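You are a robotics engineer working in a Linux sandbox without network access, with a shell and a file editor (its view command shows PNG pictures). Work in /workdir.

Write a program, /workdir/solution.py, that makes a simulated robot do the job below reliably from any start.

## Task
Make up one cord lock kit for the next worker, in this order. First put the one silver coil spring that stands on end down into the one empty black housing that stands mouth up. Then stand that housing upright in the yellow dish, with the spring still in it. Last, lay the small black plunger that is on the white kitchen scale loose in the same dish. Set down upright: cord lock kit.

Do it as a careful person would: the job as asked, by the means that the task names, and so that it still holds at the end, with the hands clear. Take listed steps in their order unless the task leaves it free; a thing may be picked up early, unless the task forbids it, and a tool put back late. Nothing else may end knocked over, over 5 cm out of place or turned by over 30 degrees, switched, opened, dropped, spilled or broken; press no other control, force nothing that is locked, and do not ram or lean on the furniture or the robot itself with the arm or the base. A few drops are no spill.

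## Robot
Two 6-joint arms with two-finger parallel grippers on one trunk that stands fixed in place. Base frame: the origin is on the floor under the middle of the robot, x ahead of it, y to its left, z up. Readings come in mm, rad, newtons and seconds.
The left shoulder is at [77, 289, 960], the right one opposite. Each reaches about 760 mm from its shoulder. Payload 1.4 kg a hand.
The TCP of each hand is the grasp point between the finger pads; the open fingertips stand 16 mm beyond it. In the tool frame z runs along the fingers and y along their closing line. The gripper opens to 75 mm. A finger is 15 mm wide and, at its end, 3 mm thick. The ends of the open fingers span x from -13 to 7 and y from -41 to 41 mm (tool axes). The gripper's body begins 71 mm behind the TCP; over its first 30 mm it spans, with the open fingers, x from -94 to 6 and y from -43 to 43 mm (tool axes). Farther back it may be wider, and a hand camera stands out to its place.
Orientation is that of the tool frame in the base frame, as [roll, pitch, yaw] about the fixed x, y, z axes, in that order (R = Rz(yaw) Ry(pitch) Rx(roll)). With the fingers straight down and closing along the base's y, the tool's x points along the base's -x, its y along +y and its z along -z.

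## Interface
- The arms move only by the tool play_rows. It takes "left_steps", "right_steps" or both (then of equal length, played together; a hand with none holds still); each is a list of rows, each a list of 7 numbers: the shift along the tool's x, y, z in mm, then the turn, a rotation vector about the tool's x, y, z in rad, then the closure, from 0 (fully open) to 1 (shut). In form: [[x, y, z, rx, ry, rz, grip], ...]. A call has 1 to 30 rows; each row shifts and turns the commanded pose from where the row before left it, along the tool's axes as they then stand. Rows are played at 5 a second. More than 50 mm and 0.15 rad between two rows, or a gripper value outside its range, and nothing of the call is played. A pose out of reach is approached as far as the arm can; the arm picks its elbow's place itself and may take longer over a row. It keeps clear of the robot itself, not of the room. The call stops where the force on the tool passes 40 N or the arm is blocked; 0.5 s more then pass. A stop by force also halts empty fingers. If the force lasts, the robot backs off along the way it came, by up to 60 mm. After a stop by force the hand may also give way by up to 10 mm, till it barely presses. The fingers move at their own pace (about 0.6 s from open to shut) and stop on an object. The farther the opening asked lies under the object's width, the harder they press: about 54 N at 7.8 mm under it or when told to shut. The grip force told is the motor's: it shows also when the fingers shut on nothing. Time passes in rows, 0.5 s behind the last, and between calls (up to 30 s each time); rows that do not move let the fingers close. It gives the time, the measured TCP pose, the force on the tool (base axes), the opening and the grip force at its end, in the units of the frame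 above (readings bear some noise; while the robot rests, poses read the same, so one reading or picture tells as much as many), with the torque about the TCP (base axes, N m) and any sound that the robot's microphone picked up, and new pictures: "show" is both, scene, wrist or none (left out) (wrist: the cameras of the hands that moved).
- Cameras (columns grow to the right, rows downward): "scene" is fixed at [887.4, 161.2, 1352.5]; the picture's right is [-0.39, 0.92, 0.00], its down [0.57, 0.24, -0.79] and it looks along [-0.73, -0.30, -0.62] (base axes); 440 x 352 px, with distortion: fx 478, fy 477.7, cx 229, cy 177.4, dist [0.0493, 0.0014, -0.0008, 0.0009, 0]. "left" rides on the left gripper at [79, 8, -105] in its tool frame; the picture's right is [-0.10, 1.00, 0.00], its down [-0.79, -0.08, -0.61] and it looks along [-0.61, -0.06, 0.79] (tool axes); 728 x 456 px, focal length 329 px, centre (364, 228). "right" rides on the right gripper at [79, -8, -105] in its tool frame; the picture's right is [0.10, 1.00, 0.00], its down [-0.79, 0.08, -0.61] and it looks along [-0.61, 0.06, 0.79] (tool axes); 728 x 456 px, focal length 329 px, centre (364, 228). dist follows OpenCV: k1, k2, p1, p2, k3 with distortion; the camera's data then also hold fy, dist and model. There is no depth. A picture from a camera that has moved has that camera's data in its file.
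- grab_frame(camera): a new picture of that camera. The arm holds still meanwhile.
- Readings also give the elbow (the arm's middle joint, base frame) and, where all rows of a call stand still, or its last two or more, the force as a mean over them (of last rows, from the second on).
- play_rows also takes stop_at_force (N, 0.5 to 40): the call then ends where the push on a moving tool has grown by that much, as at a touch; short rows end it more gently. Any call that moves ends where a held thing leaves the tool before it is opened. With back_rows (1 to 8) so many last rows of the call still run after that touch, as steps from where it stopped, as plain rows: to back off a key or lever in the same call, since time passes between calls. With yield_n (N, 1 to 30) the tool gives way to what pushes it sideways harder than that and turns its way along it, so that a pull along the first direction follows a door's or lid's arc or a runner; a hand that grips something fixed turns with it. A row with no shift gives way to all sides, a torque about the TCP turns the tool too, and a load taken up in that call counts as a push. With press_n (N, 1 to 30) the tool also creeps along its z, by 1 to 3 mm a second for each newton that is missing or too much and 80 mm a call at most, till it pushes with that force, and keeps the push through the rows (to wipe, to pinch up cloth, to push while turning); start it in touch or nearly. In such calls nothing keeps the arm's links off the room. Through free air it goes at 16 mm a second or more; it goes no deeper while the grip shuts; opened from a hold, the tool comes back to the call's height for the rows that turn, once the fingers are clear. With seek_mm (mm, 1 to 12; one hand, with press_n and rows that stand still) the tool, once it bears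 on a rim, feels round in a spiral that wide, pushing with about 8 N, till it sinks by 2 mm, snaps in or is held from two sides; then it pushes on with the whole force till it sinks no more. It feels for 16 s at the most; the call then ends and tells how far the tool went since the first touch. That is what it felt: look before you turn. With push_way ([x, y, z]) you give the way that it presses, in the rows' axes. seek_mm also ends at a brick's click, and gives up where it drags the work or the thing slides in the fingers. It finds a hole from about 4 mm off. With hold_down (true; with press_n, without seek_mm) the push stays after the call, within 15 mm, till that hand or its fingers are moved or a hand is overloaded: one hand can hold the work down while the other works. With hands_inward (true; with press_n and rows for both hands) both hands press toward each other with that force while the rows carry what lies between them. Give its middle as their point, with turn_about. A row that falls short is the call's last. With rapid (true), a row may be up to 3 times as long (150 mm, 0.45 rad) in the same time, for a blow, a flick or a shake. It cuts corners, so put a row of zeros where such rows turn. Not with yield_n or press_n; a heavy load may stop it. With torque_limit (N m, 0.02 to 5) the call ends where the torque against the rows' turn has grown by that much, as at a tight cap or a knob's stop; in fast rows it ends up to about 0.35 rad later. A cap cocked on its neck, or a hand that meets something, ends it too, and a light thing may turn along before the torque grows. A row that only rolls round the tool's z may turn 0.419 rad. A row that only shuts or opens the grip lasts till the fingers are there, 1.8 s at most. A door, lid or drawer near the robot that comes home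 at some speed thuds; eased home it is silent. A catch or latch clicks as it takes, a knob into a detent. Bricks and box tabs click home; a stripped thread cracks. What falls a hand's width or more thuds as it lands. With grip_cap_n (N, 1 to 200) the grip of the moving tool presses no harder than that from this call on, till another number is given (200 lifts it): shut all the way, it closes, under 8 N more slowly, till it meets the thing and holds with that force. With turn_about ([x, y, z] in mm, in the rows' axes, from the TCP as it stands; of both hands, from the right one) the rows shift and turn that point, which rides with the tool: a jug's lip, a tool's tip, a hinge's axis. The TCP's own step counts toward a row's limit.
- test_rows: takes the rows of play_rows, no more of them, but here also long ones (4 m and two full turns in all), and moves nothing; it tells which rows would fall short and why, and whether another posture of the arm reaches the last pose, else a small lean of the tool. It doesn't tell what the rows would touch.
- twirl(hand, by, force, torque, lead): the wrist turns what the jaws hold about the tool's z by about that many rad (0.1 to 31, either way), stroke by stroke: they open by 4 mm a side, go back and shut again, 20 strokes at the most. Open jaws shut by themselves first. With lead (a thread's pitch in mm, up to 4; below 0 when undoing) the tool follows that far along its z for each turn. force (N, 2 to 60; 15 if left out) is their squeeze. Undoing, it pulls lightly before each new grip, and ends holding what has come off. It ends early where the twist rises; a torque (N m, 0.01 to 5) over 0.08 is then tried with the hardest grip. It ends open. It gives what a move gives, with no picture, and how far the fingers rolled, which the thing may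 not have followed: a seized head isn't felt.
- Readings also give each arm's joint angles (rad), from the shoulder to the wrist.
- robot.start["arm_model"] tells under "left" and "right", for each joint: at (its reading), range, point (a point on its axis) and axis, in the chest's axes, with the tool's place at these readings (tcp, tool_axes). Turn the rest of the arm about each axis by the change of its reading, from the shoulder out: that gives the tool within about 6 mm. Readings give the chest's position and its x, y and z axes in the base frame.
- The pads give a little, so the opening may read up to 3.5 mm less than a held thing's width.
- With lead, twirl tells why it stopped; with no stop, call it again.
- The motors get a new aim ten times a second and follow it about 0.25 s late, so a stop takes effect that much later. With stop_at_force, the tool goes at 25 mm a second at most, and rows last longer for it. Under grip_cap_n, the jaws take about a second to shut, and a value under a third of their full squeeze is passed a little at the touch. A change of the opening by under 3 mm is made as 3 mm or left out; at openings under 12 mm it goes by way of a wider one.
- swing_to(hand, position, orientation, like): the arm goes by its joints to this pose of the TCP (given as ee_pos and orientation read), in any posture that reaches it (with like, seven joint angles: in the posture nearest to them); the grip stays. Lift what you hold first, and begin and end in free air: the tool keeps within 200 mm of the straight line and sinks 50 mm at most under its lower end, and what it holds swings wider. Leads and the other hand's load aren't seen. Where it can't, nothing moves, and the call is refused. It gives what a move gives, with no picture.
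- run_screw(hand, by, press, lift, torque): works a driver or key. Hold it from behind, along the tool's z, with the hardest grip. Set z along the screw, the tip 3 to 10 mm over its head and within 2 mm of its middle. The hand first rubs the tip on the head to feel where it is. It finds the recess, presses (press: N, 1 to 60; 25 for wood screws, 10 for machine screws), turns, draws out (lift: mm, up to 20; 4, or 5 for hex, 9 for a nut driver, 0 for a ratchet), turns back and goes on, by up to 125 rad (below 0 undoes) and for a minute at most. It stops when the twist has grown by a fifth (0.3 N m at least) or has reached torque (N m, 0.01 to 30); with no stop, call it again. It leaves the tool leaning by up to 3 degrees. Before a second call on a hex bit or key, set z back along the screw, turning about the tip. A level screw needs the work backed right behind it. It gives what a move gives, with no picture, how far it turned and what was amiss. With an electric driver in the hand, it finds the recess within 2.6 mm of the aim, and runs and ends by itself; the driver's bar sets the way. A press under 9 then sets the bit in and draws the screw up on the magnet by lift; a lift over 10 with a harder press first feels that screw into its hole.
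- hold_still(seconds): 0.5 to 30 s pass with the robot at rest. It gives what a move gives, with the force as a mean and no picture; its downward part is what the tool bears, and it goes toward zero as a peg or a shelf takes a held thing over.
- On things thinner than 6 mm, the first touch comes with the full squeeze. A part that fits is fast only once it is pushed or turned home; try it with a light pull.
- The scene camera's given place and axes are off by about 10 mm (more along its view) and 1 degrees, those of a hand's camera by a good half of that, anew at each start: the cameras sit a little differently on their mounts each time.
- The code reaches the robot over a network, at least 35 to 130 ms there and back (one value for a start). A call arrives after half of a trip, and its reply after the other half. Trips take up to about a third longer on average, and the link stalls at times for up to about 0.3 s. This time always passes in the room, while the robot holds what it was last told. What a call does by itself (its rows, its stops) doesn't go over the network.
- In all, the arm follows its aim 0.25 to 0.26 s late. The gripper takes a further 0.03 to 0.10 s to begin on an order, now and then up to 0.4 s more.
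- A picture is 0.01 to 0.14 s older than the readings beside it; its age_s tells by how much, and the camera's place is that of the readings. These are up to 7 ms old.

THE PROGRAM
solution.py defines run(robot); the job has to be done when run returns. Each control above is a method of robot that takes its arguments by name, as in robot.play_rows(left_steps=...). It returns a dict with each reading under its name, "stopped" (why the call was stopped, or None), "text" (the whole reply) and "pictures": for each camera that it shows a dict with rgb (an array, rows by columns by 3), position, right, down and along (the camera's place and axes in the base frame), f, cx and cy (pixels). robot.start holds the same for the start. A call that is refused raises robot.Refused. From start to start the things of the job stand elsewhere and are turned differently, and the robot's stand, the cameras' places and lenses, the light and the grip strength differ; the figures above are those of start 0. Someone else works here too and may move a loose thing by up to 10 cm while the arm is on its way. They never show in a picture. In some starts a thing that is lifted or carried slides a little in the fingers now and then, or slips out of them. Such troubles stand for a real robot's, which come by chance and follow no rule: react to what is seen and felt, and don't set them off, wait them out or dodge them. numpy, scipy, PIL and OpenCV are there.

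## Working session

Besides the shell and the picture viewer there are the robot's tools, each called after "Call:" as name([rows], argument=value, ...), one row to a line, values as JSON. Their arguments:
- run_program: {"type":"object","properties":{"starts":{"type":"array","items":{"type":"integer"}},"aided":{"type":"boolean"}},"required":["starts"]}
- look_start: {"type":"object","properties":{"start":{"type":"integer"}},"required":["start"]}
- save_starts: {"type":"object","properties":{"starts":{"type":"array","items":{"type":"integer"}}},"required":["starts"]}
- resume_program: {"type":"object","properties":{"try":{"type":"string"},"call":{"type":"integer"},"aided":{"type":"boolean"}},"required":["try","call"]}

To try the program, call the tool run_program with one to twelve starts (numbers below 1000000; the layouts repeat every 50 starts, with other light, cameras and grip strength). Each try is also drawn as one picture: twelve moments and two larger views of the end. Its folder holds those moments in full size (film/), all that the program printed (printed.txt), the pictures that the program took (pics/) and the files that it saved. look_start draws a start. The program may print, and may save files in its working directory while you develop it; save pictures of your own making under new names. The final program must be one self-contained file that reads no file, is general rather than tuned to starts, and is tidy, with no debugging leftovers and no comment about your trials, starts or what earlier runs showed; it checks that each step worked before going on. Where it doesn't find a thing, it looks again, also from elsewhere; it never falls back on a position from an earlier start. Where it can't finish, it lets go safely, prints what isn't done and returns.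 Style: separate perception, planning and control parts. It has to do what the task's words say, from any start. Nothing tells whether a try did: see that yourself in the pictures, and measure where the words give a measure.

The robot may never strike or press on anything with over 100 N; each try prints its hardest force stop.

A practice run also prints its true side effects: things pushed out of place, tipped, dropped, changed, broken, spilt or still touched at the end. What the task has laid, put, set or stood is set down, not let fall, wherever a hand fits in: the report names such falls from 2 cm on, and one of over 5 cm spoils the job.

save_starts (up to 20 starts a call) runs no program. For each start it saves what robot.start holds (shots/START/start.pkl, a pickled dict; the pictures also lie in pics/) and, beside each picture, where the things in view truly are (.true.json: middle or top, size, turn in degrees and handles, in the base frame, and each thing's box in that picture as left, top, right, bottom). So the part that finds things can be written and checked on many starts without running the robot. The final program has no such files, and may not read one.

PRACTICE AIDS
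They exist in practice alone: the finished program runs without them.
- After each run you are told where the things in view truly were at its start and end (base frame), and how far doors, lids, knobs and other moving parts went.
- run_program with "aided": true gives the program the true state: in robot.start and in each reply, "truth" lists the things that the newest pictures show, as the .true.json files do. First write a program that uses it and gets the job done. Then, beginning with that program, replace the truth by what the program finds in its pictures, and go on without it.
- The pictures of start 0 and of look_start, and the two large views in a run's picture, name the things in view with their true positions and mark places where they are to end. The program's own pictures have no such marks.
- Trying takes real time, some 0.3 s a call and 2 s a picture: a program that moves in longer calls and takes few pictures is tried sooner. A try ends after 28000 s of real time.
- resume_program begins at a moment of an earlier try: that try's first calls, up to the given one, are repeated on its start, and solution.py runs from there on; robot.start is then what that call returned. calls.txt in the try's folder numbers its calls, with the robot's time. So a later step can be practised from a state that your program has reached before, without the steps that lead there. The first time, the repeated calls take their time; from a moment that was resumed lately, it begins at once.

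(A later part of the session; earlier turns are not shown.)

```bash
cd /workdir && ls && wc -l src/*.py && cat build.py && cat src/a_geom.py
```

```text
all.pkl
build.py
cal0.pkl
cal26.pkl
cal8.pkl
calfit.py
calfit2.py
calfit3.py
crops.py
d1.py
d2.py
d3.py
d4.py
d5.py
dev_tail.py
ds
dsl.py
e1.py
e2.py
e3.py
e4.py
e5.py
ed.py
exp_base.py
fingers.pkl
fingfit.py
fingfit2.py
h_new.py
hv.pkl
kin.py
lg.sh
lib.py
lin.pkl
m.png
m1.png
mkds.py
mkexp.py
mont.py
moves.pkl
pics
r31.pkl
rect.py
replay.py
runs
scalefit.py
shots
sol_015.py
sol_016.py
sol_017.py
sol_021.py
solution.py
src
start0
summ.py
t1.py
t10.py
t11.py
t12.py
t13.py
t14.py
t15.py
t16.py
t17.py
t18.py
t19.py
t2.py
t20.py
t21.py
t22.py
t23.py
t24.py
t25.py
t26.py
t27.py
t28.py
t29.py
t3.py
t30.py
t31.py
t32.py
t33.py
t34.py
t35.py
t36.py
t37.py
t38.py
t39.py
t4.py
t40.py
t41.py
t42.py
t43.py
t44.py
t45.py
t46.py
t47.py
t48.py
t5.py
t6.py
t7.py
t8.py
t9.py
tab.py
vw.py
  108 src/a_geom.py
  263 src/b2_things.py
  321 src/b_see.py
  166 src/c_world.py
  227 src/d_plan.py
  162 src/e_arm.py
  503 src/f_job.py
 1750 total
import sys,re
src=''.join(open(f'/workdir/src/{f}.py').read() for f in ('a_geom','b_see','b2_things','c_world','d_plan','e_arm','f_job'))
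if 'final' in sys.argv: src=''.join(l for l in src.splitlines(True) if '#DBG' not in l and 'view.dbg' not in l)
else: src+=open('/workdir/dev_tail.py').read()
open('/workdir/solution.py','w').write(src)
import cv2
import numpy as np
from scipy.ndimage import map_coordinates
from scipy.spatial.transform import Rotation

UP = np.array([0.0, 0.0, 1.0])
HANDS = ("right", "left")


def unit(v):
    return v / np.linalg.norm(v, axis=-1, keepdims=True)


def turn(rotvec):
    return cv2.Rodrigues(np.asarray(rotvec, float))[0]


def rotvec(R):
    return Rotation.from_matrix(R).as_rotvec()


def wrap(angle, period=2 * np.pi):
    return (angle + period / 2) % period - period / 2


def heading(yaw):
    return np.array([np.cos(yaw), np.sin(yaw), 0.0])


def tool_axes(yaw, pitch=0.0):
    """Fingers down, leaning forward by pitch toward the heading yaw; they close level."""
    return turn(yaw * UP) @ turn([0, -pitch, 0]) @ np.diag([-1.0, 1.0, -1.0])


class Kinematics:
    """The six moving joints of one arm."""

    JOINTS = [0, 1, 3, 4, 5, 6]
    LINK_KG = (0.0, 1.4, 1.0, 0.45, 0.4, 0.7)

    def __init__(self, start, hand):
        model = start["arm_model"][hand]
        self.at, self.range, self.point, axis = (
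            np.array(model[key], float)[self.JOINTS] for key in ("at", "range", "point", "axis"))
        self.axis = unit(axis)
        self.tcp = np.array(model["tcp"], float)
        self.axes = Rotation.from_matrix(np.array(model["tool_axes"]).T).as_matrix()
        self.chest = np.array(start["chest position"], float)
        self.shoulder = self.chest + self.point[0]

    def chain(self, q):
        """The tool's pose, and each joint's axis and place."""
        R, t, axes, points = np.eye(3), self.chest, [], []
        for axis, point, change in zip(self.axis, self.point, q - self.at):
            axes.append(R @ axis)
            points.append(R @ point + t)
            R = R @ turn(axis * change)
            t = points[-1] - R @ point
        return R @ self.tcp + t, R @ self.axes, np.array(axes), np.array(points)

    def forward(self, q):
        return self.chain(q)[:2]

    def jacobian(self, q):
        p, _, axes, points = self.chain(q)
        return np.vstack([np.cross(axes, p - points).T, axes.T])

    def gravity(self, q):
        """Rough torque of the arm's own weight at each joint, in N m."""
        p, _, axes, points = self.chain(q)
        middles = (points + np.vstack([points[1:], p])) / 2
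        weights = -9.81e-3 * np.array(self.LINK_KG)[:, None] * UP
        return np.array([axes[j] @ np.cross(middles[j:] - points[j], weights[j:]).sum(0)
                         for j in range(6)])

    def inverse(self, p, R, q, margin=0.0, bend=0.0):
        """Joints nearest to the pose within the limits, and by how many mm they miss it."""
        low, high = self.range[:, 0] + margin, self.range[:, 1] - margin
        low[2] = STRAIGHT_ELBOW + bend
        weight = np.array([1, 1, 1, 150, 150, 150.0])
        q = np.clip(q, low, high)
        for _ in range(60):
            here, axes = self.forward(q)
            miss = np.r_[p - here, rotvec(R @ axes.T)] * weight
            J = self.jacobian(q) * weight[:, None]
            push = J.T @ miss
            J[:, ((q <= low) & (push < 0)) | ((q >= high) & (push > 0))] = 0
            step = np.linalg.solve(J.T @ J + 4 * np.eye(6), J.T @ miss)
            if np.abs(step).max() < 1e-6:
                break
            q = np.clip(q + step * min(1, 0.3 / np.abs(step).max()), low, high)
        return q, np.linalg.norm(miss)

    def bearing(self, p):
        """The heading from the shoulder to a point."""
        return np.arctan2(p[1] - self.shoulder[1], p[0] - self.shoulder[0])

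    def distance(self, p):
        return np.hypot(p[0] - self.shoulder[0], p[1] - self.shoulder[1])

    def posture(self, p, R, margin=0.1, bend=0.35):
        """Joints for the pose with room to spare, or None."""
        first = self.at[0] + self.axis[0, 2] * wrap(self.bearing(p) - self.bearing(self.chest + self.point[2]))
        q, miss = self.inverse(p, R, np.array([first, 0.6, 1.4, 0.8, 1.57, 0.0]), margin, bend)
        return q if miss < 0.2 else None


STRAIGHT_ELBOW = 0.24
```

```bash
cd /workdir && cat src/b_see.py
```

```text
# ---------------------------------------------------------------- perception: shapes

def ring(radius, z, count=32):
    angles = np.arange(count) * 2 * np.pi / count
    return np.c_[radius * np.cos(angles), radius * np.sin(angles), np.full(count, float(z))]


def plate(length, width, z, corner=0.0):
    """The edge of a level rectangle, its length along x, with round corners."""
    arc = ring(1.0, 0.0, 24) @ turn([0, 0, np.pi / 24]).T
    return arc * corner + np.sign(arc) * [length / 2 - corner, width / 2 - corner, 0] + z * UP


SCALE_SIZE, SCALE_TOP, SCALE_KEY = (220.0, 170.0), 18.0, (86.0, 55.0)
DISH_RADIUS, DISH_RIM, DISH_FLOOR = 60.0, 37.0, 7.0
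SPRING_WIDTH, SPRING_LENGTH = 6.0, 17.0
HOUSING_TOP, MOUTH_SIZE = 24.0, (11.0, 7.0)
PLUNGER_LENGTH, PLUNGER_WIDTH, PLUNGER_HEIGHT = 16.0, 11.0, 6.0
TIP = 16.0

SHAPES = {
    "scale": np.vstack([plate(*SCALE_SIZE, z, 20.0) for z in (17.6, 12.3)]),
    "dish": np.vstack([ring(59.2, 36.3, 48), ring(50.3, 14.0, 48), ring(34.0, 0.0, 48)]),
    "spring": np.vstack([ring(SPRING_WIDTH / 2, z, 16) for z in (0.3, SPRING_LENGTH - 0.3)]),
    "housing": plate(*MOUTH_SIZE, HOUSING_TOP),
    "plunger": np.vstack([plate(PLUNGER_LENGTH, PLUNGER_WIDTH, z, 1.0) for z in (0.2, PLUNGER_HEIGHT - 0.2)]
                         + [[[PLUNGER_LENGTH / 2 + 3, y, z] for y in (-1.5, 1.5) for z in (1.5, 4.5)]]),
}
HOUSING_BODY = np.vstack([plate(11.5, 10.0, 0.0, 2.5), plate(18.0, 11.5, 6.3, 3.5),
                          plate(17.5, 11.4, 19.3, 3.5), plate(13.6, 9.9, HOUSING_TOP, 2.4)])
# One finger in the tool frame; y counts outward from its pad.
FINGER_END = np.array([[6.0, 0.15, 16], [6.0, 2.83, 16], [-4.9, 0.15, 16],
                       [6.3, 6.2, -4], [6.3, 0.15, -4], [-22.4, 0.15, -4]])
FINGER_ROOT = np.array([[6.0, 31, -68], [6.0, 27, -45], [6.0, 0, -68], [-52.0, 0, -68]])


def finger(points, side, opening):
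    return (points + [0, opening / 2, 0]) * [1, side, 1]


# ---------------------------------------------------------------- perception: pictures

class Camera:
    def __init__(self, p, R, f, centre):
        self.p, self.R, self.f, self.centre = p, R, f, centre

    def project(self, X):
        c = (X - self.p) @ self.R
        return self.centre + self.f * c[..., :2] / np.maximum(c[..., 2:], 1e-3)

    def ray(self, uv):
        xy = (np.asarray(uv) - self.centre) / self.f
        return unit(np.concatenate([xy, np.ones_like(xy[..., :1])], -1) @ self.R.T)

    def on_level(self, uv, z):
        ray = self.ray(uv)
        return self.p + ray * (z - self.p[2]) / np.minimum(ray[..., 2:], -1e-3)

    def pixels_per_mm(self, X):
        return self.f / max((X - self.p) @ self.R[:, 2], 1e-3)

    def slope(self, X, normals):
        """How far each point's image moves along its normal per mm that the point moves."""
        c = (X - self.p) @ self.R
        along = -(normals * c[:, :2]).sum(1) / c[:, 2]
        return (np.c_[normals, along] * self.f / c[:, 2:]) @ self.R.T


def sample(image, uv, outside=np.nan):
    """Image values at pixel coordinates, in which the first pixel's middle is (0.5, 0.5)."""
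    return map_coordinates(image, [uv[..., 1] - 0.5, uv[..., 0] - 0.5], np.float32, order=1, cval=outside)


def blur(image, sigma):
    return cv2.GaussianBlur(image, (0, 0), sigma)


def disc(radius):
    size = 2 * int(round(radius)) + 1
    return cv2.getStructuringElement(cv2.MORPH_ELLIPSE, (size, size))


def fill_hull(mask, uv, value=1):
    hull = cv2.convexHull(np.clip(uv, -2000, 2000).astype(np.float32))
    cv2.fillConvexPoly(mask, np.round((hull - 0.5) * 16).astype(np.int32), value, shift=4)


def outline(camera, points, count):
    """Points spread along the outline of a convex body, and its outward normals in the picture."""
    corners = points[cv2.convexHull(camera.project(points).astype(np.float32), returnPoints=False)[:, 0]]
    following = np.roll(corners, -1, 0)
    sides = camera.project(following) - camera.project(corners)
    lengths = np.linalg.norm(sides, axis=1)
    ends = np.cumsum(lengths)
    places = (np.arange(count) + 0.5) * ends[-1] / count
    k = np.searchsorted(ends, places)
    back = ((ends[k] - places) / lengths[k])[:, None]
    return following[k] + (corners[k] - following[k]) * back, unit(sides[k] @ [[0, -1], [1, 0]])


def snap(image, uv, normals, reach):
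    """Where the image falls outward by the largest share near each point, and the size of that fall."""
    steps = np.arange(-reach - 2, reach + 2.01, 0.25)
    lines = uv[:, None] + normals[:, None] * steps[:, None]
    across = (normals @ [[0, 1], [-1, 0]])[:, None] * 0.7
    profile = sum(sample(image, lines + k * across) for k in (-1, 0, 1)) / 3
    fall = np.nan_to_num(profile[:, :-4] - profile[:, 4:])
    steps = steps[2:-2]
    share = fall / (np.nan_to_num(profile[:, 2:-2]) + 15) * (np.abs(steps) <= reach)
    near = np.abs(steps - steps[share.argmax(1)][:, None]) <= 1.0
    peak = (fall * near).argmax(1)
    height = fall[np.arange(len(uv)), peak]
    weight = (np.abs(steps - steps[peak][:, None]) <= 1.25) * (np.clip(fall - 0.4 * height[:, None], 0, None) + 1e-9)
    return uv + normals * ((weight @ steps) / weight.sum(1))[:, None], height * np.isfinite(profile).all(1)


class Edges:
    """Points of a body's outline (in its own frame), and where a picture shows them."""

    def __init__(self, points, seen, normals, share, place, axes):
        self.points, self.seen, self.normals = points, seen, normals
        self.share, self.place, self.axes = share, place, axes
        self.roughness = 1.0

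    @property
    def yaw(self):
        return np.arctan2(self.axes[1, 0], self.axes[0, 0])


def trace(camera, image, clear, shape, place, axes, freedom, reaches, contrast, count=48, keep=None, halo=0.0):
    """Move a convex shape until its outline lies on the image's edges; it is brighter inside.

    freedom is the expected shift (mm) and turn (rad); halo is how many pixels the shape spreads in the image.
    """
    freedom, moved, swell = np.r_[freedom, 0.7], np.zeros(7), halo
    for reach in reaches:
        world, normals = outline(camera, place + shape @ axes.T, count)
        points = (world - place) @ axes
        wanted = np.ones(count, bool) if keep is None else keep(points)
        seen, fall = snap(image, camera.project(world) + swell * normals, normals, reach)
        wanted &= sample(clear, camera.project(world), 0) > 0.5
        good = wanted & (fall > contrast) & (sample(clear, seen, 0) > 0.5)
        if good.sum() < 6:
            return None
        points, seen, normals = points[good], seen[good], normals[good]
        for _ in range(4):
            world = place + points @ axes.T
            error = ((camera.project(world) - seen) * normals).sum(1) + swell
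            slope = camera.slope(world, normals)
            J = np.c_[slope, np.cross(world - place, slope), np.ones(len(slope))] * freedom
            weight = 1 / (1 + (error / (0.25 * reach)) ** 2) / (0.3 * reach) ** 2
            step = -np.linalg.solve(J.T @ (J * weight[:, None]) + np.eye(7), J.T @ (weight * error) + moved)
            moved += step
            step *= freedom
            place, axes, swell = place + step[:3], turn(step[3:6]) @ axes, swell + step[6]
    good = np.abs(error) < max(1.0, reach / 2)
    if good.sum() < 6:
        return None
    return Edges(points[good], (seen - halo * normals)[good], normals[good], good.sum() / wanted.sum(), place, axes)


class View:
    """One picture with its camera, and the part of it that the gripper leaves clear."""

    def __init__(self, picture):
        self.rgb = np.asarray(picture["rgb"], np.float32)
        self.f, self.centre = picture["f"], np.array([picture["cx"], picture["cy"]], float)
        if picture.get("dist") is not None:
            lens = np.array([[self.f, 0, self.centre[0]], [0, picture["fy"], self.centre[1]], [0, 0, 1]])
            self.rgb = cv2.undistort(self.rgb, lens, np.array(picture["dist"], float))
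        axes = np.array([picture["right"], picture["down"], picture["along"]], float).T
        self.camera = Camera(np.array(picture["position"], float), Rotation.from_matrix(axes).as_matrix(),
                             self.f, self.centre)
        self.grey = self.rgb.mean(2)
        self.clear = np.ones_like(self.grey)

    def yellowness(self):
        red, green, blue = cv2.split(blur(self.rgb, 0.6))
        return (np.minimum(red, green) - blue - 0.6 * np.abs(red - green)) / (red + 40)

    def plan(self, middle, half, step):
        """A square grid on the level of middle, its rows along x, and the grid's pixels."""
        ticks = np.arange(-half, half + step / 2, step)
        grid = middle + np.stack(np.meshgrid(ticks, ticks, [0.0], indexing="ij"), -1)[:, :, 0]
        return grid, self.camera.project(grid)

    def shows(self, X, margin=0):
        """Whether a point and margin pixels around it are in the picture and clear of the gripper."""
        around = self.camera.project(X) + margin * ring(1.0, 0, 8)[:, :2]
        return bool((sample(self.clear, around, 0) > 0.5).all())


class HandView(View):
    """A picture of a hand's camera, with the arm's state and what was found in it."""

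    def __init__(self, picture, hand, opening):
        super().__init__(picture)
        self.hand, self.opening = hand, opening
        self.joints = self.torque = self.tool = self.tool_camera = None
        self.play = np.zeros(6)
        self.sightings, self.finger_edges = [], []

    def mask_gripper(self, margin):
        mask = np.zeros(self.grey.shape, np.uint8)
        for side in (-1, 1):
            for part in (FINGER_END, np.vstack([FINGER_END[3:], FINGER_ROOT])):
                fill_hull(mask, self.tool_camera.project(finger(part, side, self.opening)))
        mask[int(self.tool_camera.project(FINGER_ROOT[2])[1]) - 8:] = 1
        self.clear = 1 - cv2.dilate(mask, disc(margin)).astype(np.float32)


def inside_plate(size, corner, yaw, half, step):
    """For each cell of a plan grid, its depth in mm inside a turned rounded rectangle."""
    ticks = np.arange(-half, half + step / 2, step)
    cells = np.stack(np.meshgrid(ticks, ticks, indexing="ij"), -1) @ turn(yaw * UP)[:2, :2]
    beyond = np.abs(cells) - np.array(size) / 2 + corner
    return corner - np.linalg.norm(np.maximum(beyond, 0), axis=-1) - np.minimum(beyond.max(-1), 0)


# ---------------------------------------------------------------- perception: the things

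SLIDE = (20, 20, 1e-6, 1e-6, 1e-6, 1e-6)
SLIDE_AND_TURN = (20, 20, 1e-6, 1e-6, 1e-6, 0.3)
LOOSE = (30, 30, 15, 0.06, 0.06, 0.15)


def find_fingers(view, within):
    """The outlines of the fingers' ends where they stand against something white."""
    camera, found = view.tool_camera, []
    ground = cv2.dilate(view.grey, disc(6))
    lit = (ground > 0.6 * np.percentile(view.grey, 97)).astype(np.float32)
    shade = view.grey / (ground + 1)
    white = np.where(lit > 0, shade, 0.3).astype(np.float32)
    for side in (-1, 1):
        shape = finger(FINGER_END, side, view.opening)
        column, row = camera.project(shape[0]).astype(int)
        mask = np.zeros(white.shape, np.uint8)
        fill_hull(mask, camera.project(shape))
        part = np.s_[row - 6:row + 20, column - 20:column + 21]
        inner, outer = mask[part], (cv2.dilate(mask, disc(4)) - mask)[part]
        scores = cv2.matchTemplate(white[row - 6 - within:row + 20 + within, column - 20 - within:column + 21 + within],
                                   (outer / outer.sum() - inner / inner.sum()).astype(np.float32), cv2.TM_CCORR)
        _, score, _, best = cv2.minMaxLoc(scores)
        if score < 0.35:
            continue
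        shift = camera.R[:, :2] @ (np.array(best) - within) / camera.pixels_per_mm(shape[0])
        edges = trace(camera, 400 - 100 * shade, cv2.erode(lit, disc(2)), shape, shift, np.eye(3),
                      (3, 3, 3, 0.01, 0.01, 0.01), (3, 2, 2), 12, 140, lambda points: points[:, 2] > 2)
        if edges is not None and edges.share > 0.85 and len(edges.points) >= 35:
            found.append(edges)
    return found


def locate_scale(view, table, guess=None):
    """Roughly where a white rounded rectangle of the scale's size lies: its place and yaw."""
    middle, half, yaws = np.array([500.0, 0.0]), 500, np.arange(0, np.pi, np.pi / 36)
    if guess is not None:
        middle, half, yaws = guess[:2], 260, [guess[2]]
    grid, uv = view.plan(np.r_[middle, table + SCALE_TOP], half, 5)
    known = sample(view.clear, uv, 0) > 0.5
    values = sample(view.rgb.min(2), uv, 0)
    if known.sum() < 500:
        return None
    level = (np.percentile(values[known], 20) + np.percentile(values[known], 98)) / 2
    signs = (np.where(values > level, 1, -1) * known).astype(np.float32)
    best = (0.3, None)
    for yaw in yaws:
        depth = inside_plate(SCALE_SIZE, 20, yaw, 170, 5)
        inner, outer = (cv2.filter2D(signs, -1, (part / part.sum()).astype(np.float32), borderType=cv2.BORDER_CONSTANT)
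                        for part in (depth > 0, (depth <= 0) & (depth > -25)))
        score = inner - np.maximum(outer + 0.6, 0)
        k = np.unravel_index(score.argmax(), score.shape)
        if score[k] > best[0]:
            best = (score[k], np.r_[grid[k][:2], yaw])
    return best[1]


def along_scale_side(points):
    return (np.abs(points[:, :2]) < np.array(SCALE_SIZE) / 2 - 25).any(1)


def trace_scale(view, table, pose):
    """The scale's outline, from a rough place and yaw."""
    white = view.rgb.min(2)
    place, axes = np.r_[pose[:2], table], turn(pose[2] * UP)
    unmarked = cv2.morphologyEx(white, cv2.MORPH_CLOSE, disc(8))
    for image, reaches, keep in ((unmarked, (24, 16, 10, 8), None), (white, (8, 6, 3, 2, 2), along_scale_side)):
        edges = trace(view.camera, image, view.clear, SHAPES["scale"], place, axes, LOOSE, reaches, 8, 170, keep)
        if edges is None:
            return None
        place, axes = edges.place, edges.axes
    return edges if edges.share > 0.88 and len(edges.points) >= 40 else None


def find_scale(view, table, pose):
    edges = trace_scale(view, table, pose)
    if edges is None:
        pose = locate_scale(view, table, pose)
        edges = None if pose is None else trace_scale(view, table, pose)
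    return edges


def find_dish(view, table, guess=None):
    """The outline of the dish: near a guessed place, or else round one of the yellow blobs."""
    yellow, places = view.yellowness(), [] if guess is None else [guess]
    mask = cv2.morphologyEx(((yellow > 0.2) & (view.clear > 0.5)).astype(np.uint8), cv2.MORPH_OPEN, disc(2))
    _, _, stats, middles = cv2.connectedComponentsWithStats(mask)
    for k in 1 + np.argsort(-stats[1:, cv2.CC_STAT_AREA])[:3]:
        place = view.camera.on_level(middles[k], table + 25) - 25 * UP
        if stats[k, cv2.CC_STAT_AREA] > 0.3 * (DISH_RADIUS * view.camera.pixels_per_mm(place)) ** 2 > 60:
            places.append(place)
    for place in places:
        size = min(DISH_RADIUS * view.camera.pixels_per_mm(place), 160)
        edges = trace(view.camera, 100 + 100 * np.clip(yellow, -0.05, 0.3), view.clear, SHAPES["dish"], place, np.eye(3),
                      (30, 30, 4, 0.01, 0.01, 1e-6), (0.5 * size, 0.3 * size, 12, 6, 4, 4), 4, 90,
                      lambda points: points[:, 2] > 10, 1.8)
        if edges is not None and edges.share > 0.65 and len(edges.points) >= 27:
            return edges
    return None
```

```bash
cd /workdir && cat src/b2_things.py
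```

```text
def spots(view, table, bright):
    """Places of small bright or dark things that stand alone on the table, likeliest first."""
    step, height = 2.0, SPRING_LENGTH / 2 if bright else HOUSING_TOP * 0.7
    grid, uv = view.plan(np.array([450.0, 0.0, table + height]), 450, step)
    known = (sample(view.clear, uv, 0) > 0.5) & ((grid - view.camera.p) @ view.camera.R[:, 2] > 30)
    sharpness = view.camera.f / np.linalg.norm(grid - view.camera.p, axis=-1) ** 2 * (view.camera.p[2] - table)
    known &= sharpness > 0.25
    values = np.log(sample(blur(view.rgb.min(2) if bright else view.rgb.max(2), 0.6), uv, 0) + 8)
    ground = cv2.medianBlur((45 * values).astype(np.uint8), 31).astype(np.float32) / 45
    excess = (values - ground) * known
    strength = blur(excess if bright else -excess, (2.0 if bright else 3.5) / step)
    peaks = (strength == cv2.dilate(strength, disc(15 / step))) & (strength > 0.12) & known
    found = []
    for k in zip(*np.nonzero(peaks)):
        place = grid[k] - height * UP
        score = min(strength[k], prominence(view, place, bright))
        if score > 0.25:
            found.append((score, place))
    return sorted(found, key=lambda spot: -spot[0])


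def looks_like_table(log_colour):
    return log_colour.max() < np.log(190) and np.ptp(log_colour) < 0.45


def prominence(view, place, bright):
    """By how much a small thing is brighter, or darker, than all of the table round it."""
    radius, height = (9, SPRING_LENGTH) if bright else (20, HOUSING_TOP)
    points, normals = outline(view.camera, place + np.vstack([ring(radius, 0, 16), ring(radius, height, 16)]), 32)
    gaps = np.array([1.0, 3.0, 6.0])[:, None, None] * max(view.camera.pixels_per_mm(place), 0.7)
    around = view.camera.project(points) + gaps * normals
    clear = sample(view.clear, around)
    if np.isnan(clear).mean() > 0.05 or (clear > 0.5).mean() < 0.6:
        return 0.0
    own = view.camera.project(place + np.vstack([ring(radius / 5, z * height, 8) for z in (0.3, 0.5, 0.7)]))
    own, around = (np.log(np.stack([sample(view.rgb[..., c], uv, 0) for c in range(3)], -1) + 8)
                   for uv in (own, around[clear > 0.5]))
    ground = np.median(around, 0)
    if not looks_like_table(ground):
        return 0.0
    own, around = (colours.min(1) if bright else -colours.max(1) for colours in (own, around))
    return np.percentile(own, 65) - 2 * np.percentile(around, 90) + np.median(around)


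def is_bare(view, place, radius=30.0):
    """Whether the view shows nothing but plain table round a place."""
    grid, uv = view.plan(place, radius + 10, 1.0)
    inside = np.linalg.norm(grid - place, axis=-1) < radius
    if not (sample(view.clear, uv, 0) > 0.5).all():
        return False
    colours = np.log(np.stack([sample(channel, uv) for channel in cv2.split(view.rgb)], -1) + 8)
    ground = np.median(colours[inside], 0)
    return looks_like_table(ground) and np.abs(blur(colours, 1.5) - blur(colours, 6.0))[inside].max() < 0.2


def window(middle, half, zoom=4):
    """The pixel coordinates of a finely sampled square of the picture."""
    ticks = np.arange(-half, half, 1 / zoom)
    return middle + np.stack(np.meshgrid(ticks, ticks), -1)


def nearest_blob(mask, uv, middle, bridge):
    """The pixels of the blob nearest to middle; gaps up to bridge samples wide don't split it."""
    if not mask.any():
        return None
    _, labels = cv2.connectedComponents(cv2.dilate(mask.astype(np.uint8), disc(bridge / 2)))
    labels = labels * mask
    areas = np.bincount(labels.ravel())
    areas[0] = 0
    distance = np.where(areas[labels] > 0.3 * areas.max(), np.linalg.norm(uv - middle, axis=-1), np.inf)
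    return uv[labels == labels.flat[distance.argmin()]]


def enclose(camera, pixels, shape, place, axes, freedom, clear=None, halo=0.0):
    """Move a convex shape until it just encloses the pixels: by how many mm it misses, and its outline."""
    normals = ring(1.0, 0, 24)[:, :2]
    seen = pixels[(pixels @ normals.T).argmax(0)]
    if clear is not None:
        free = sample(clear, seen + 1.5 * normals, 0) > 0.5
        if free.sum() < 18:
            return np.inf, None
        normals, seen = normals[free], seen[free]
    freedom, moved = np.r_[freedom, 0.7], np.zeros(7)
    swell = halo
    for _ in range(8):
        points = shape[(camera.project(place + shape @ axes.T) @ normals.T).argmax(0)]
        world = place + points @ axes.T
        error = ((camera.project(world) - seen) * normals).sum(1) + swell
        slope = camera.slope(world, normals)
        J = np.c_[slope, np.cross(world - place, slope), np.ones(len(slope))] * freedom
        step = -np.linalg.solve(J.T @ J + np.eye(7), J.T @ error + moved)
        moved += step
        step *= freedom
        place, axes, swell = place + step[:3], turn(step[3:6]) @ axes, swell + step[6]
    miss = np.sqrt(np.mean(error ** 2) + 0.25 * (swell - halo) ** 2) / camera.pixels_per_mm(place)
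    return miss, Edges(points, seen, normals, 1.0, place, axes)


def glints(view, middle, half, pixels_per_mm, held=False):
    """The cluster of thin bright marks nearest to middle, which is how coiled wire shows."""
    uv, probe, white = window(middle, half), disc(max(2 * pixels_per_mm, 3)), view.rgb.min(2)
    marks = sample(cv2.morphologyEx(white, cv2.MORPH_TOPHAT, probe.max(1, keepdims=True) if held else probe), uv, 0)
    ground, top = np.median(marks), np.percentile(marks, 99.3)
    if top < 3 * ground + 15:
        return None
    marked = marks > ground + 0.35 * (top - ground)
    if held:
        marked &= sample(white, uv, 0) > 0.6 * np.percentile(sample(white, uv, 0)[marked], 90)
    return nearest_blob(marked, uv, middle, 4 * 2.5 * pixels_per_mm)


def find_spring(view, place):
    """The outline of a spring that stands near a place."""
    camera, middle = view.camera, place + SPRING_LENGTH / 2 * UP
    size = camera.pixels_per_mm(middle)
    pixels = glints(view, camera.project(middle), 20 * size, size)
    if pixels is None:
        return None
    place = camera.on_level(pixels.mean(0), middle[2]) - SPRING_LENGTH / 2 * UP
    miss, edges = enclose(camera, pixels, SHAPES["spring"], place, np.eye(3), SLIDE, view.clear)
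    view.dbg = miss
    return edges if miss < 0.6 + 0.5 / size else None


def edge_field(view, middle, half, zoom):
    """The direction of the colour edges in a window, as vectors of twice their angle, at most 1 long."""
    uv = window(middle, half, zoom)
    patch = np.stack([sample(channel, uv, 0) for channel in cv2.split(np.log(blur(view.rgb, 0.5) + 12))], -1)
    known = sample(cv2.erode(view.clear, disc(1)), uv, 0) > 0.5
    dx, dy = cv2.Sobel(patch, -1, 1, 0), cv2.Sobel(patch, -1, 0, 1)
    xx, yy, xy = (blur((a * b).sum(2), 0.5 * zoom) * known for a, b in ((dx, dx), (dy, dy), (dx, dy)))
    grain = np.median((xx + yy)[known]) if known.any() else 0.0
    return (np.stack([xx - yy, 2 * xy], -1) / (xx + yy + 4 * grain + 1e-6)[..., None]).astype(np.float32)


def match_housing(view, place, yaws, within, zoom=2):
    """The score, mouth's pixel and yaw at which the outlines of a housing and its mouth lie best along edges."""
    camera, top = view.camera, place + HOUSING_TOP * UP
    middle, size = camera.project((place + top) / 2), camera.pixels_per_mm(top)
    half, reach = int(20 * size) + 2, int(within * size) + 1
    field, best = edge_field(view, middle, half + reach, zoom), (0.0, middle, 0.0)
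    for yaw in yaws:
        score = 1.0
        for shape, count in ((HOUSING_BODY, 80), (SHAPES["housing"], 40)):
            points, normals = outline(camera, place + shape @ turn(yaw * UP).T, count)
            columns, rows = np.clip(np.round((camera.project(points) - middle + half) * zoom), 0, 2 * half * zoom - 1).T
            pattern = np.zeros((2 * half * zoom, 2 * half * zoom, 2), np.float32)
            nx, ny = normals.T
            np.add.at(pattern, (rows.astype(int), columns.astype(int)), np.c_[nx * nx - ny * ny, 2 * nx * ny] / count)
            score = score * np.sqrt(np.maximum(cv2.matchTemplate(field, pattern, cv2.TM_CCORR), 0))
        _, peak, _, at = cv2.minMaxLoc(score)
        if peak > best[0]:
            best = peak, camera.project(top) + np.array(at) / zoom - reach, yaw
    return best


def find_housing(view, place):
    """The edge of the mouth of a housing that stands near a place; it is rough if the spring glints in it."""
    yaw = 0.0
    for turns, within, zoom, least in ((np.arange(0, 180, 10), 14, 2, 0.25), (np.arange(-8, 9, 2), 2, 3, 0.42)):
        score, pixel, yaw = match_housing(view, place, yaw + np.radians(turns), within, zoom)
        view.dbg = score
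        if score < least:
            return None
        place = view.camera.on_level(pixel, place[2] + HOUSING_TOP) - HOUSING_TOP * UP
    edges = trace_mouth(view, place, yaw, view.clear) if glint_in_mouth(view, place, yaw) < 1.2 else None
    return edges or rough_mouth(view, place, yaw)


def track_housing(view, place, yaw):
    """Find a housing of known place and yaw again in a view too flat to tell its distance."""
    score, pixel, _ = match_housing(view, place, [yaw], 6, 3)
    view.dbg = score
    top = place + HOUSING_TOP * UP
    shift = view.camera.R[:, :2] @ (pixel - view.camera.project(top)) / view.camera.pixels_per_mm(top)
    return rough_mouth(view, place + shift, yaw) if score > 0.42 else None


def rough_mouth(view, place, yaw):
    axes = turn(yaw * UP)
    points, normals = outline(view.camera, place + SHAPES["housing"] @ axes.T, 24)
    edges = Edges((points - place) @ axes, view.camera.project(points), normals, 1.0, place, axes)
    edges.roughness = 3.0
    return edges


def trace_mouth(view, place, yaw, clear):
    reach = max(1.0, 0.7 * view.camera.pixels_per_mm(place))
    edges = trace(view.camera, 1000 - view.grey, clear, SHAPES["housing"], place, turn(yaw * UP),
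                  SLIDE_AND_TURN, (reach, reach, 1.0), 3, 44, along_mouth_side)
    return edges if edges is not None and edges.share > 0.7 else None


def along_mouth_side(points):
    return (np.abs(points[:, :2]) < np.array(MOUTH_SIZE) / 2 - 1).any(1)


def find_upright(view, name, place, within):
    """The spring or the housing: at a place, or else at a likely spot within some mm of it."""
    find = find_spring if name == "spring" else find_housing
    edges = find(view, place) if view.shows(place + 15 * UP) else None
    if edges is None and within:
        near = [spot for _, spot in spots(view, place[2], name == "spring") if np.linalg.norm(spot - place) < within]
        edges = next(filter(None, (find(view, spot) for spot in near[:4])), None)
    return edges


def dark_marks(view, place, within, avoid):
    """Places of the plunger-sized dark marks near a place, strongest first, but none near those to avoid."""
    step, lift = 1.5, PLUNGER_HEIGHT / 2 * UP
    grid, uv = view.plan(place + lift, within + 20, step)
    values = np.log(sample(view.rgb.max(2), uv, 0) + 8)
    strength = blur(cv2.morphologyEx(values, cv2.MORPH_BLACKHAT, disc(13 / step)), 3.5 / step)
    peaks = (strength == cv2.dilate(strength, disc(9 / step))) & (strength > 0.2) & (sample(view.clear, uv, 0) > 0.5)
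    peaks &= np.linalg.norm(grid - place - lift, axis=-1) < within
    for point in avoid:
        peaks &= np.linalg.norm(grid - view.camera.on_level(view.camera.project(point), grid[0, 0, 2]), axis=-1) > 13
    return grid[peaks][np.argsort(-strength[peaks])] - lift


def find_plunger(view, place, within, avoid):
    """The dark mark near a place that best has the plunger's outline."""
    fits = [outline_plunger(view, mark) for mark in dark_marks(view, place, within, avoid)[:4]]
    miss, edges = min(fits, key=lambda fit: fit[0], default=(np.inf, None))
    view.dbg = miss
    return edges if miss < 1.0 else None


def outline_plunger(view, place):
    """By how many mm a plunger lying near a place misses the sharp edges there, and its outline."""
    camera = view.camera
    middle, size = camera.project(place + PLUNGER_HEIGHT / 2 * UP), camera.pixels_per_mm(place)
    uv = window(middle, 16 * size)
    smooth = blur(view.grey, 0.7)
    steepness = sample(np.hypot(cv2.Sobel(smooth, -1, 1, 0), cv2.Sobel(smooth, -1, 0, 1)) * view.clear, uv, 0)
    pixels = nearest_blob(steepness > 0.5 * np.percentile(steepness, 99.5), uv, middle, 8 * size)
    if pixels is None:
        return np.inf, None
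    fits = (enclose(camera, pixels, SHAPES["plunger"], place, turn(yaw * UP), (20, 20, 1e-6, 1e-6, 1e-6, 1.0),
                    view.clear, 1.2) for yaw in np.arange(8) * np.pi / 4)
    return min(fits, key=lambda fit: fit[0])


def spring_slide(view, foot, axes):
    """How far along the fingers the held spring's foot shows from where it should be, in mm, or None."""
    camera, middle = view.tool_camera, foot + axes[:, 2] * SPRING_LENGTH / 3
    size = camera.pixels_per_mm(middle)
    pixels = glints(view, camera.project(middle), 12 * size, size, True)
    if pixels is None:
        return None
    way = camera.project(foot + [0, 0, 0.5]) - camera.project(foot - [0, 0, 0.5])
    expected = (camera.project(foot + SHAPES["spring"] @ axes.T) @ way).max()
    return ((pixels @ way).max() - expected) / (way @ way)


def glint_in_mouth(view, place, yaw):
    """How much brighter than the housing's rim the brightest part of its inside is, as a ratio."""
    grid, uv = view.plan(place + HOUSING_TOP * UP, 9, 0.25)
    values = sample(view.rgb.min(2), uv, 0)
    beyond = (np.abs((grid - place) @ turn(yaw * UP))[..., :2] - np.array(MOUTH_SIZE) / 2).max(-1)
    return np.percentile(values[beyond < -0.3], 96) / (np.median(values[(beyond > 0.2) & (beyond < 1.4)]) + 3)
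```

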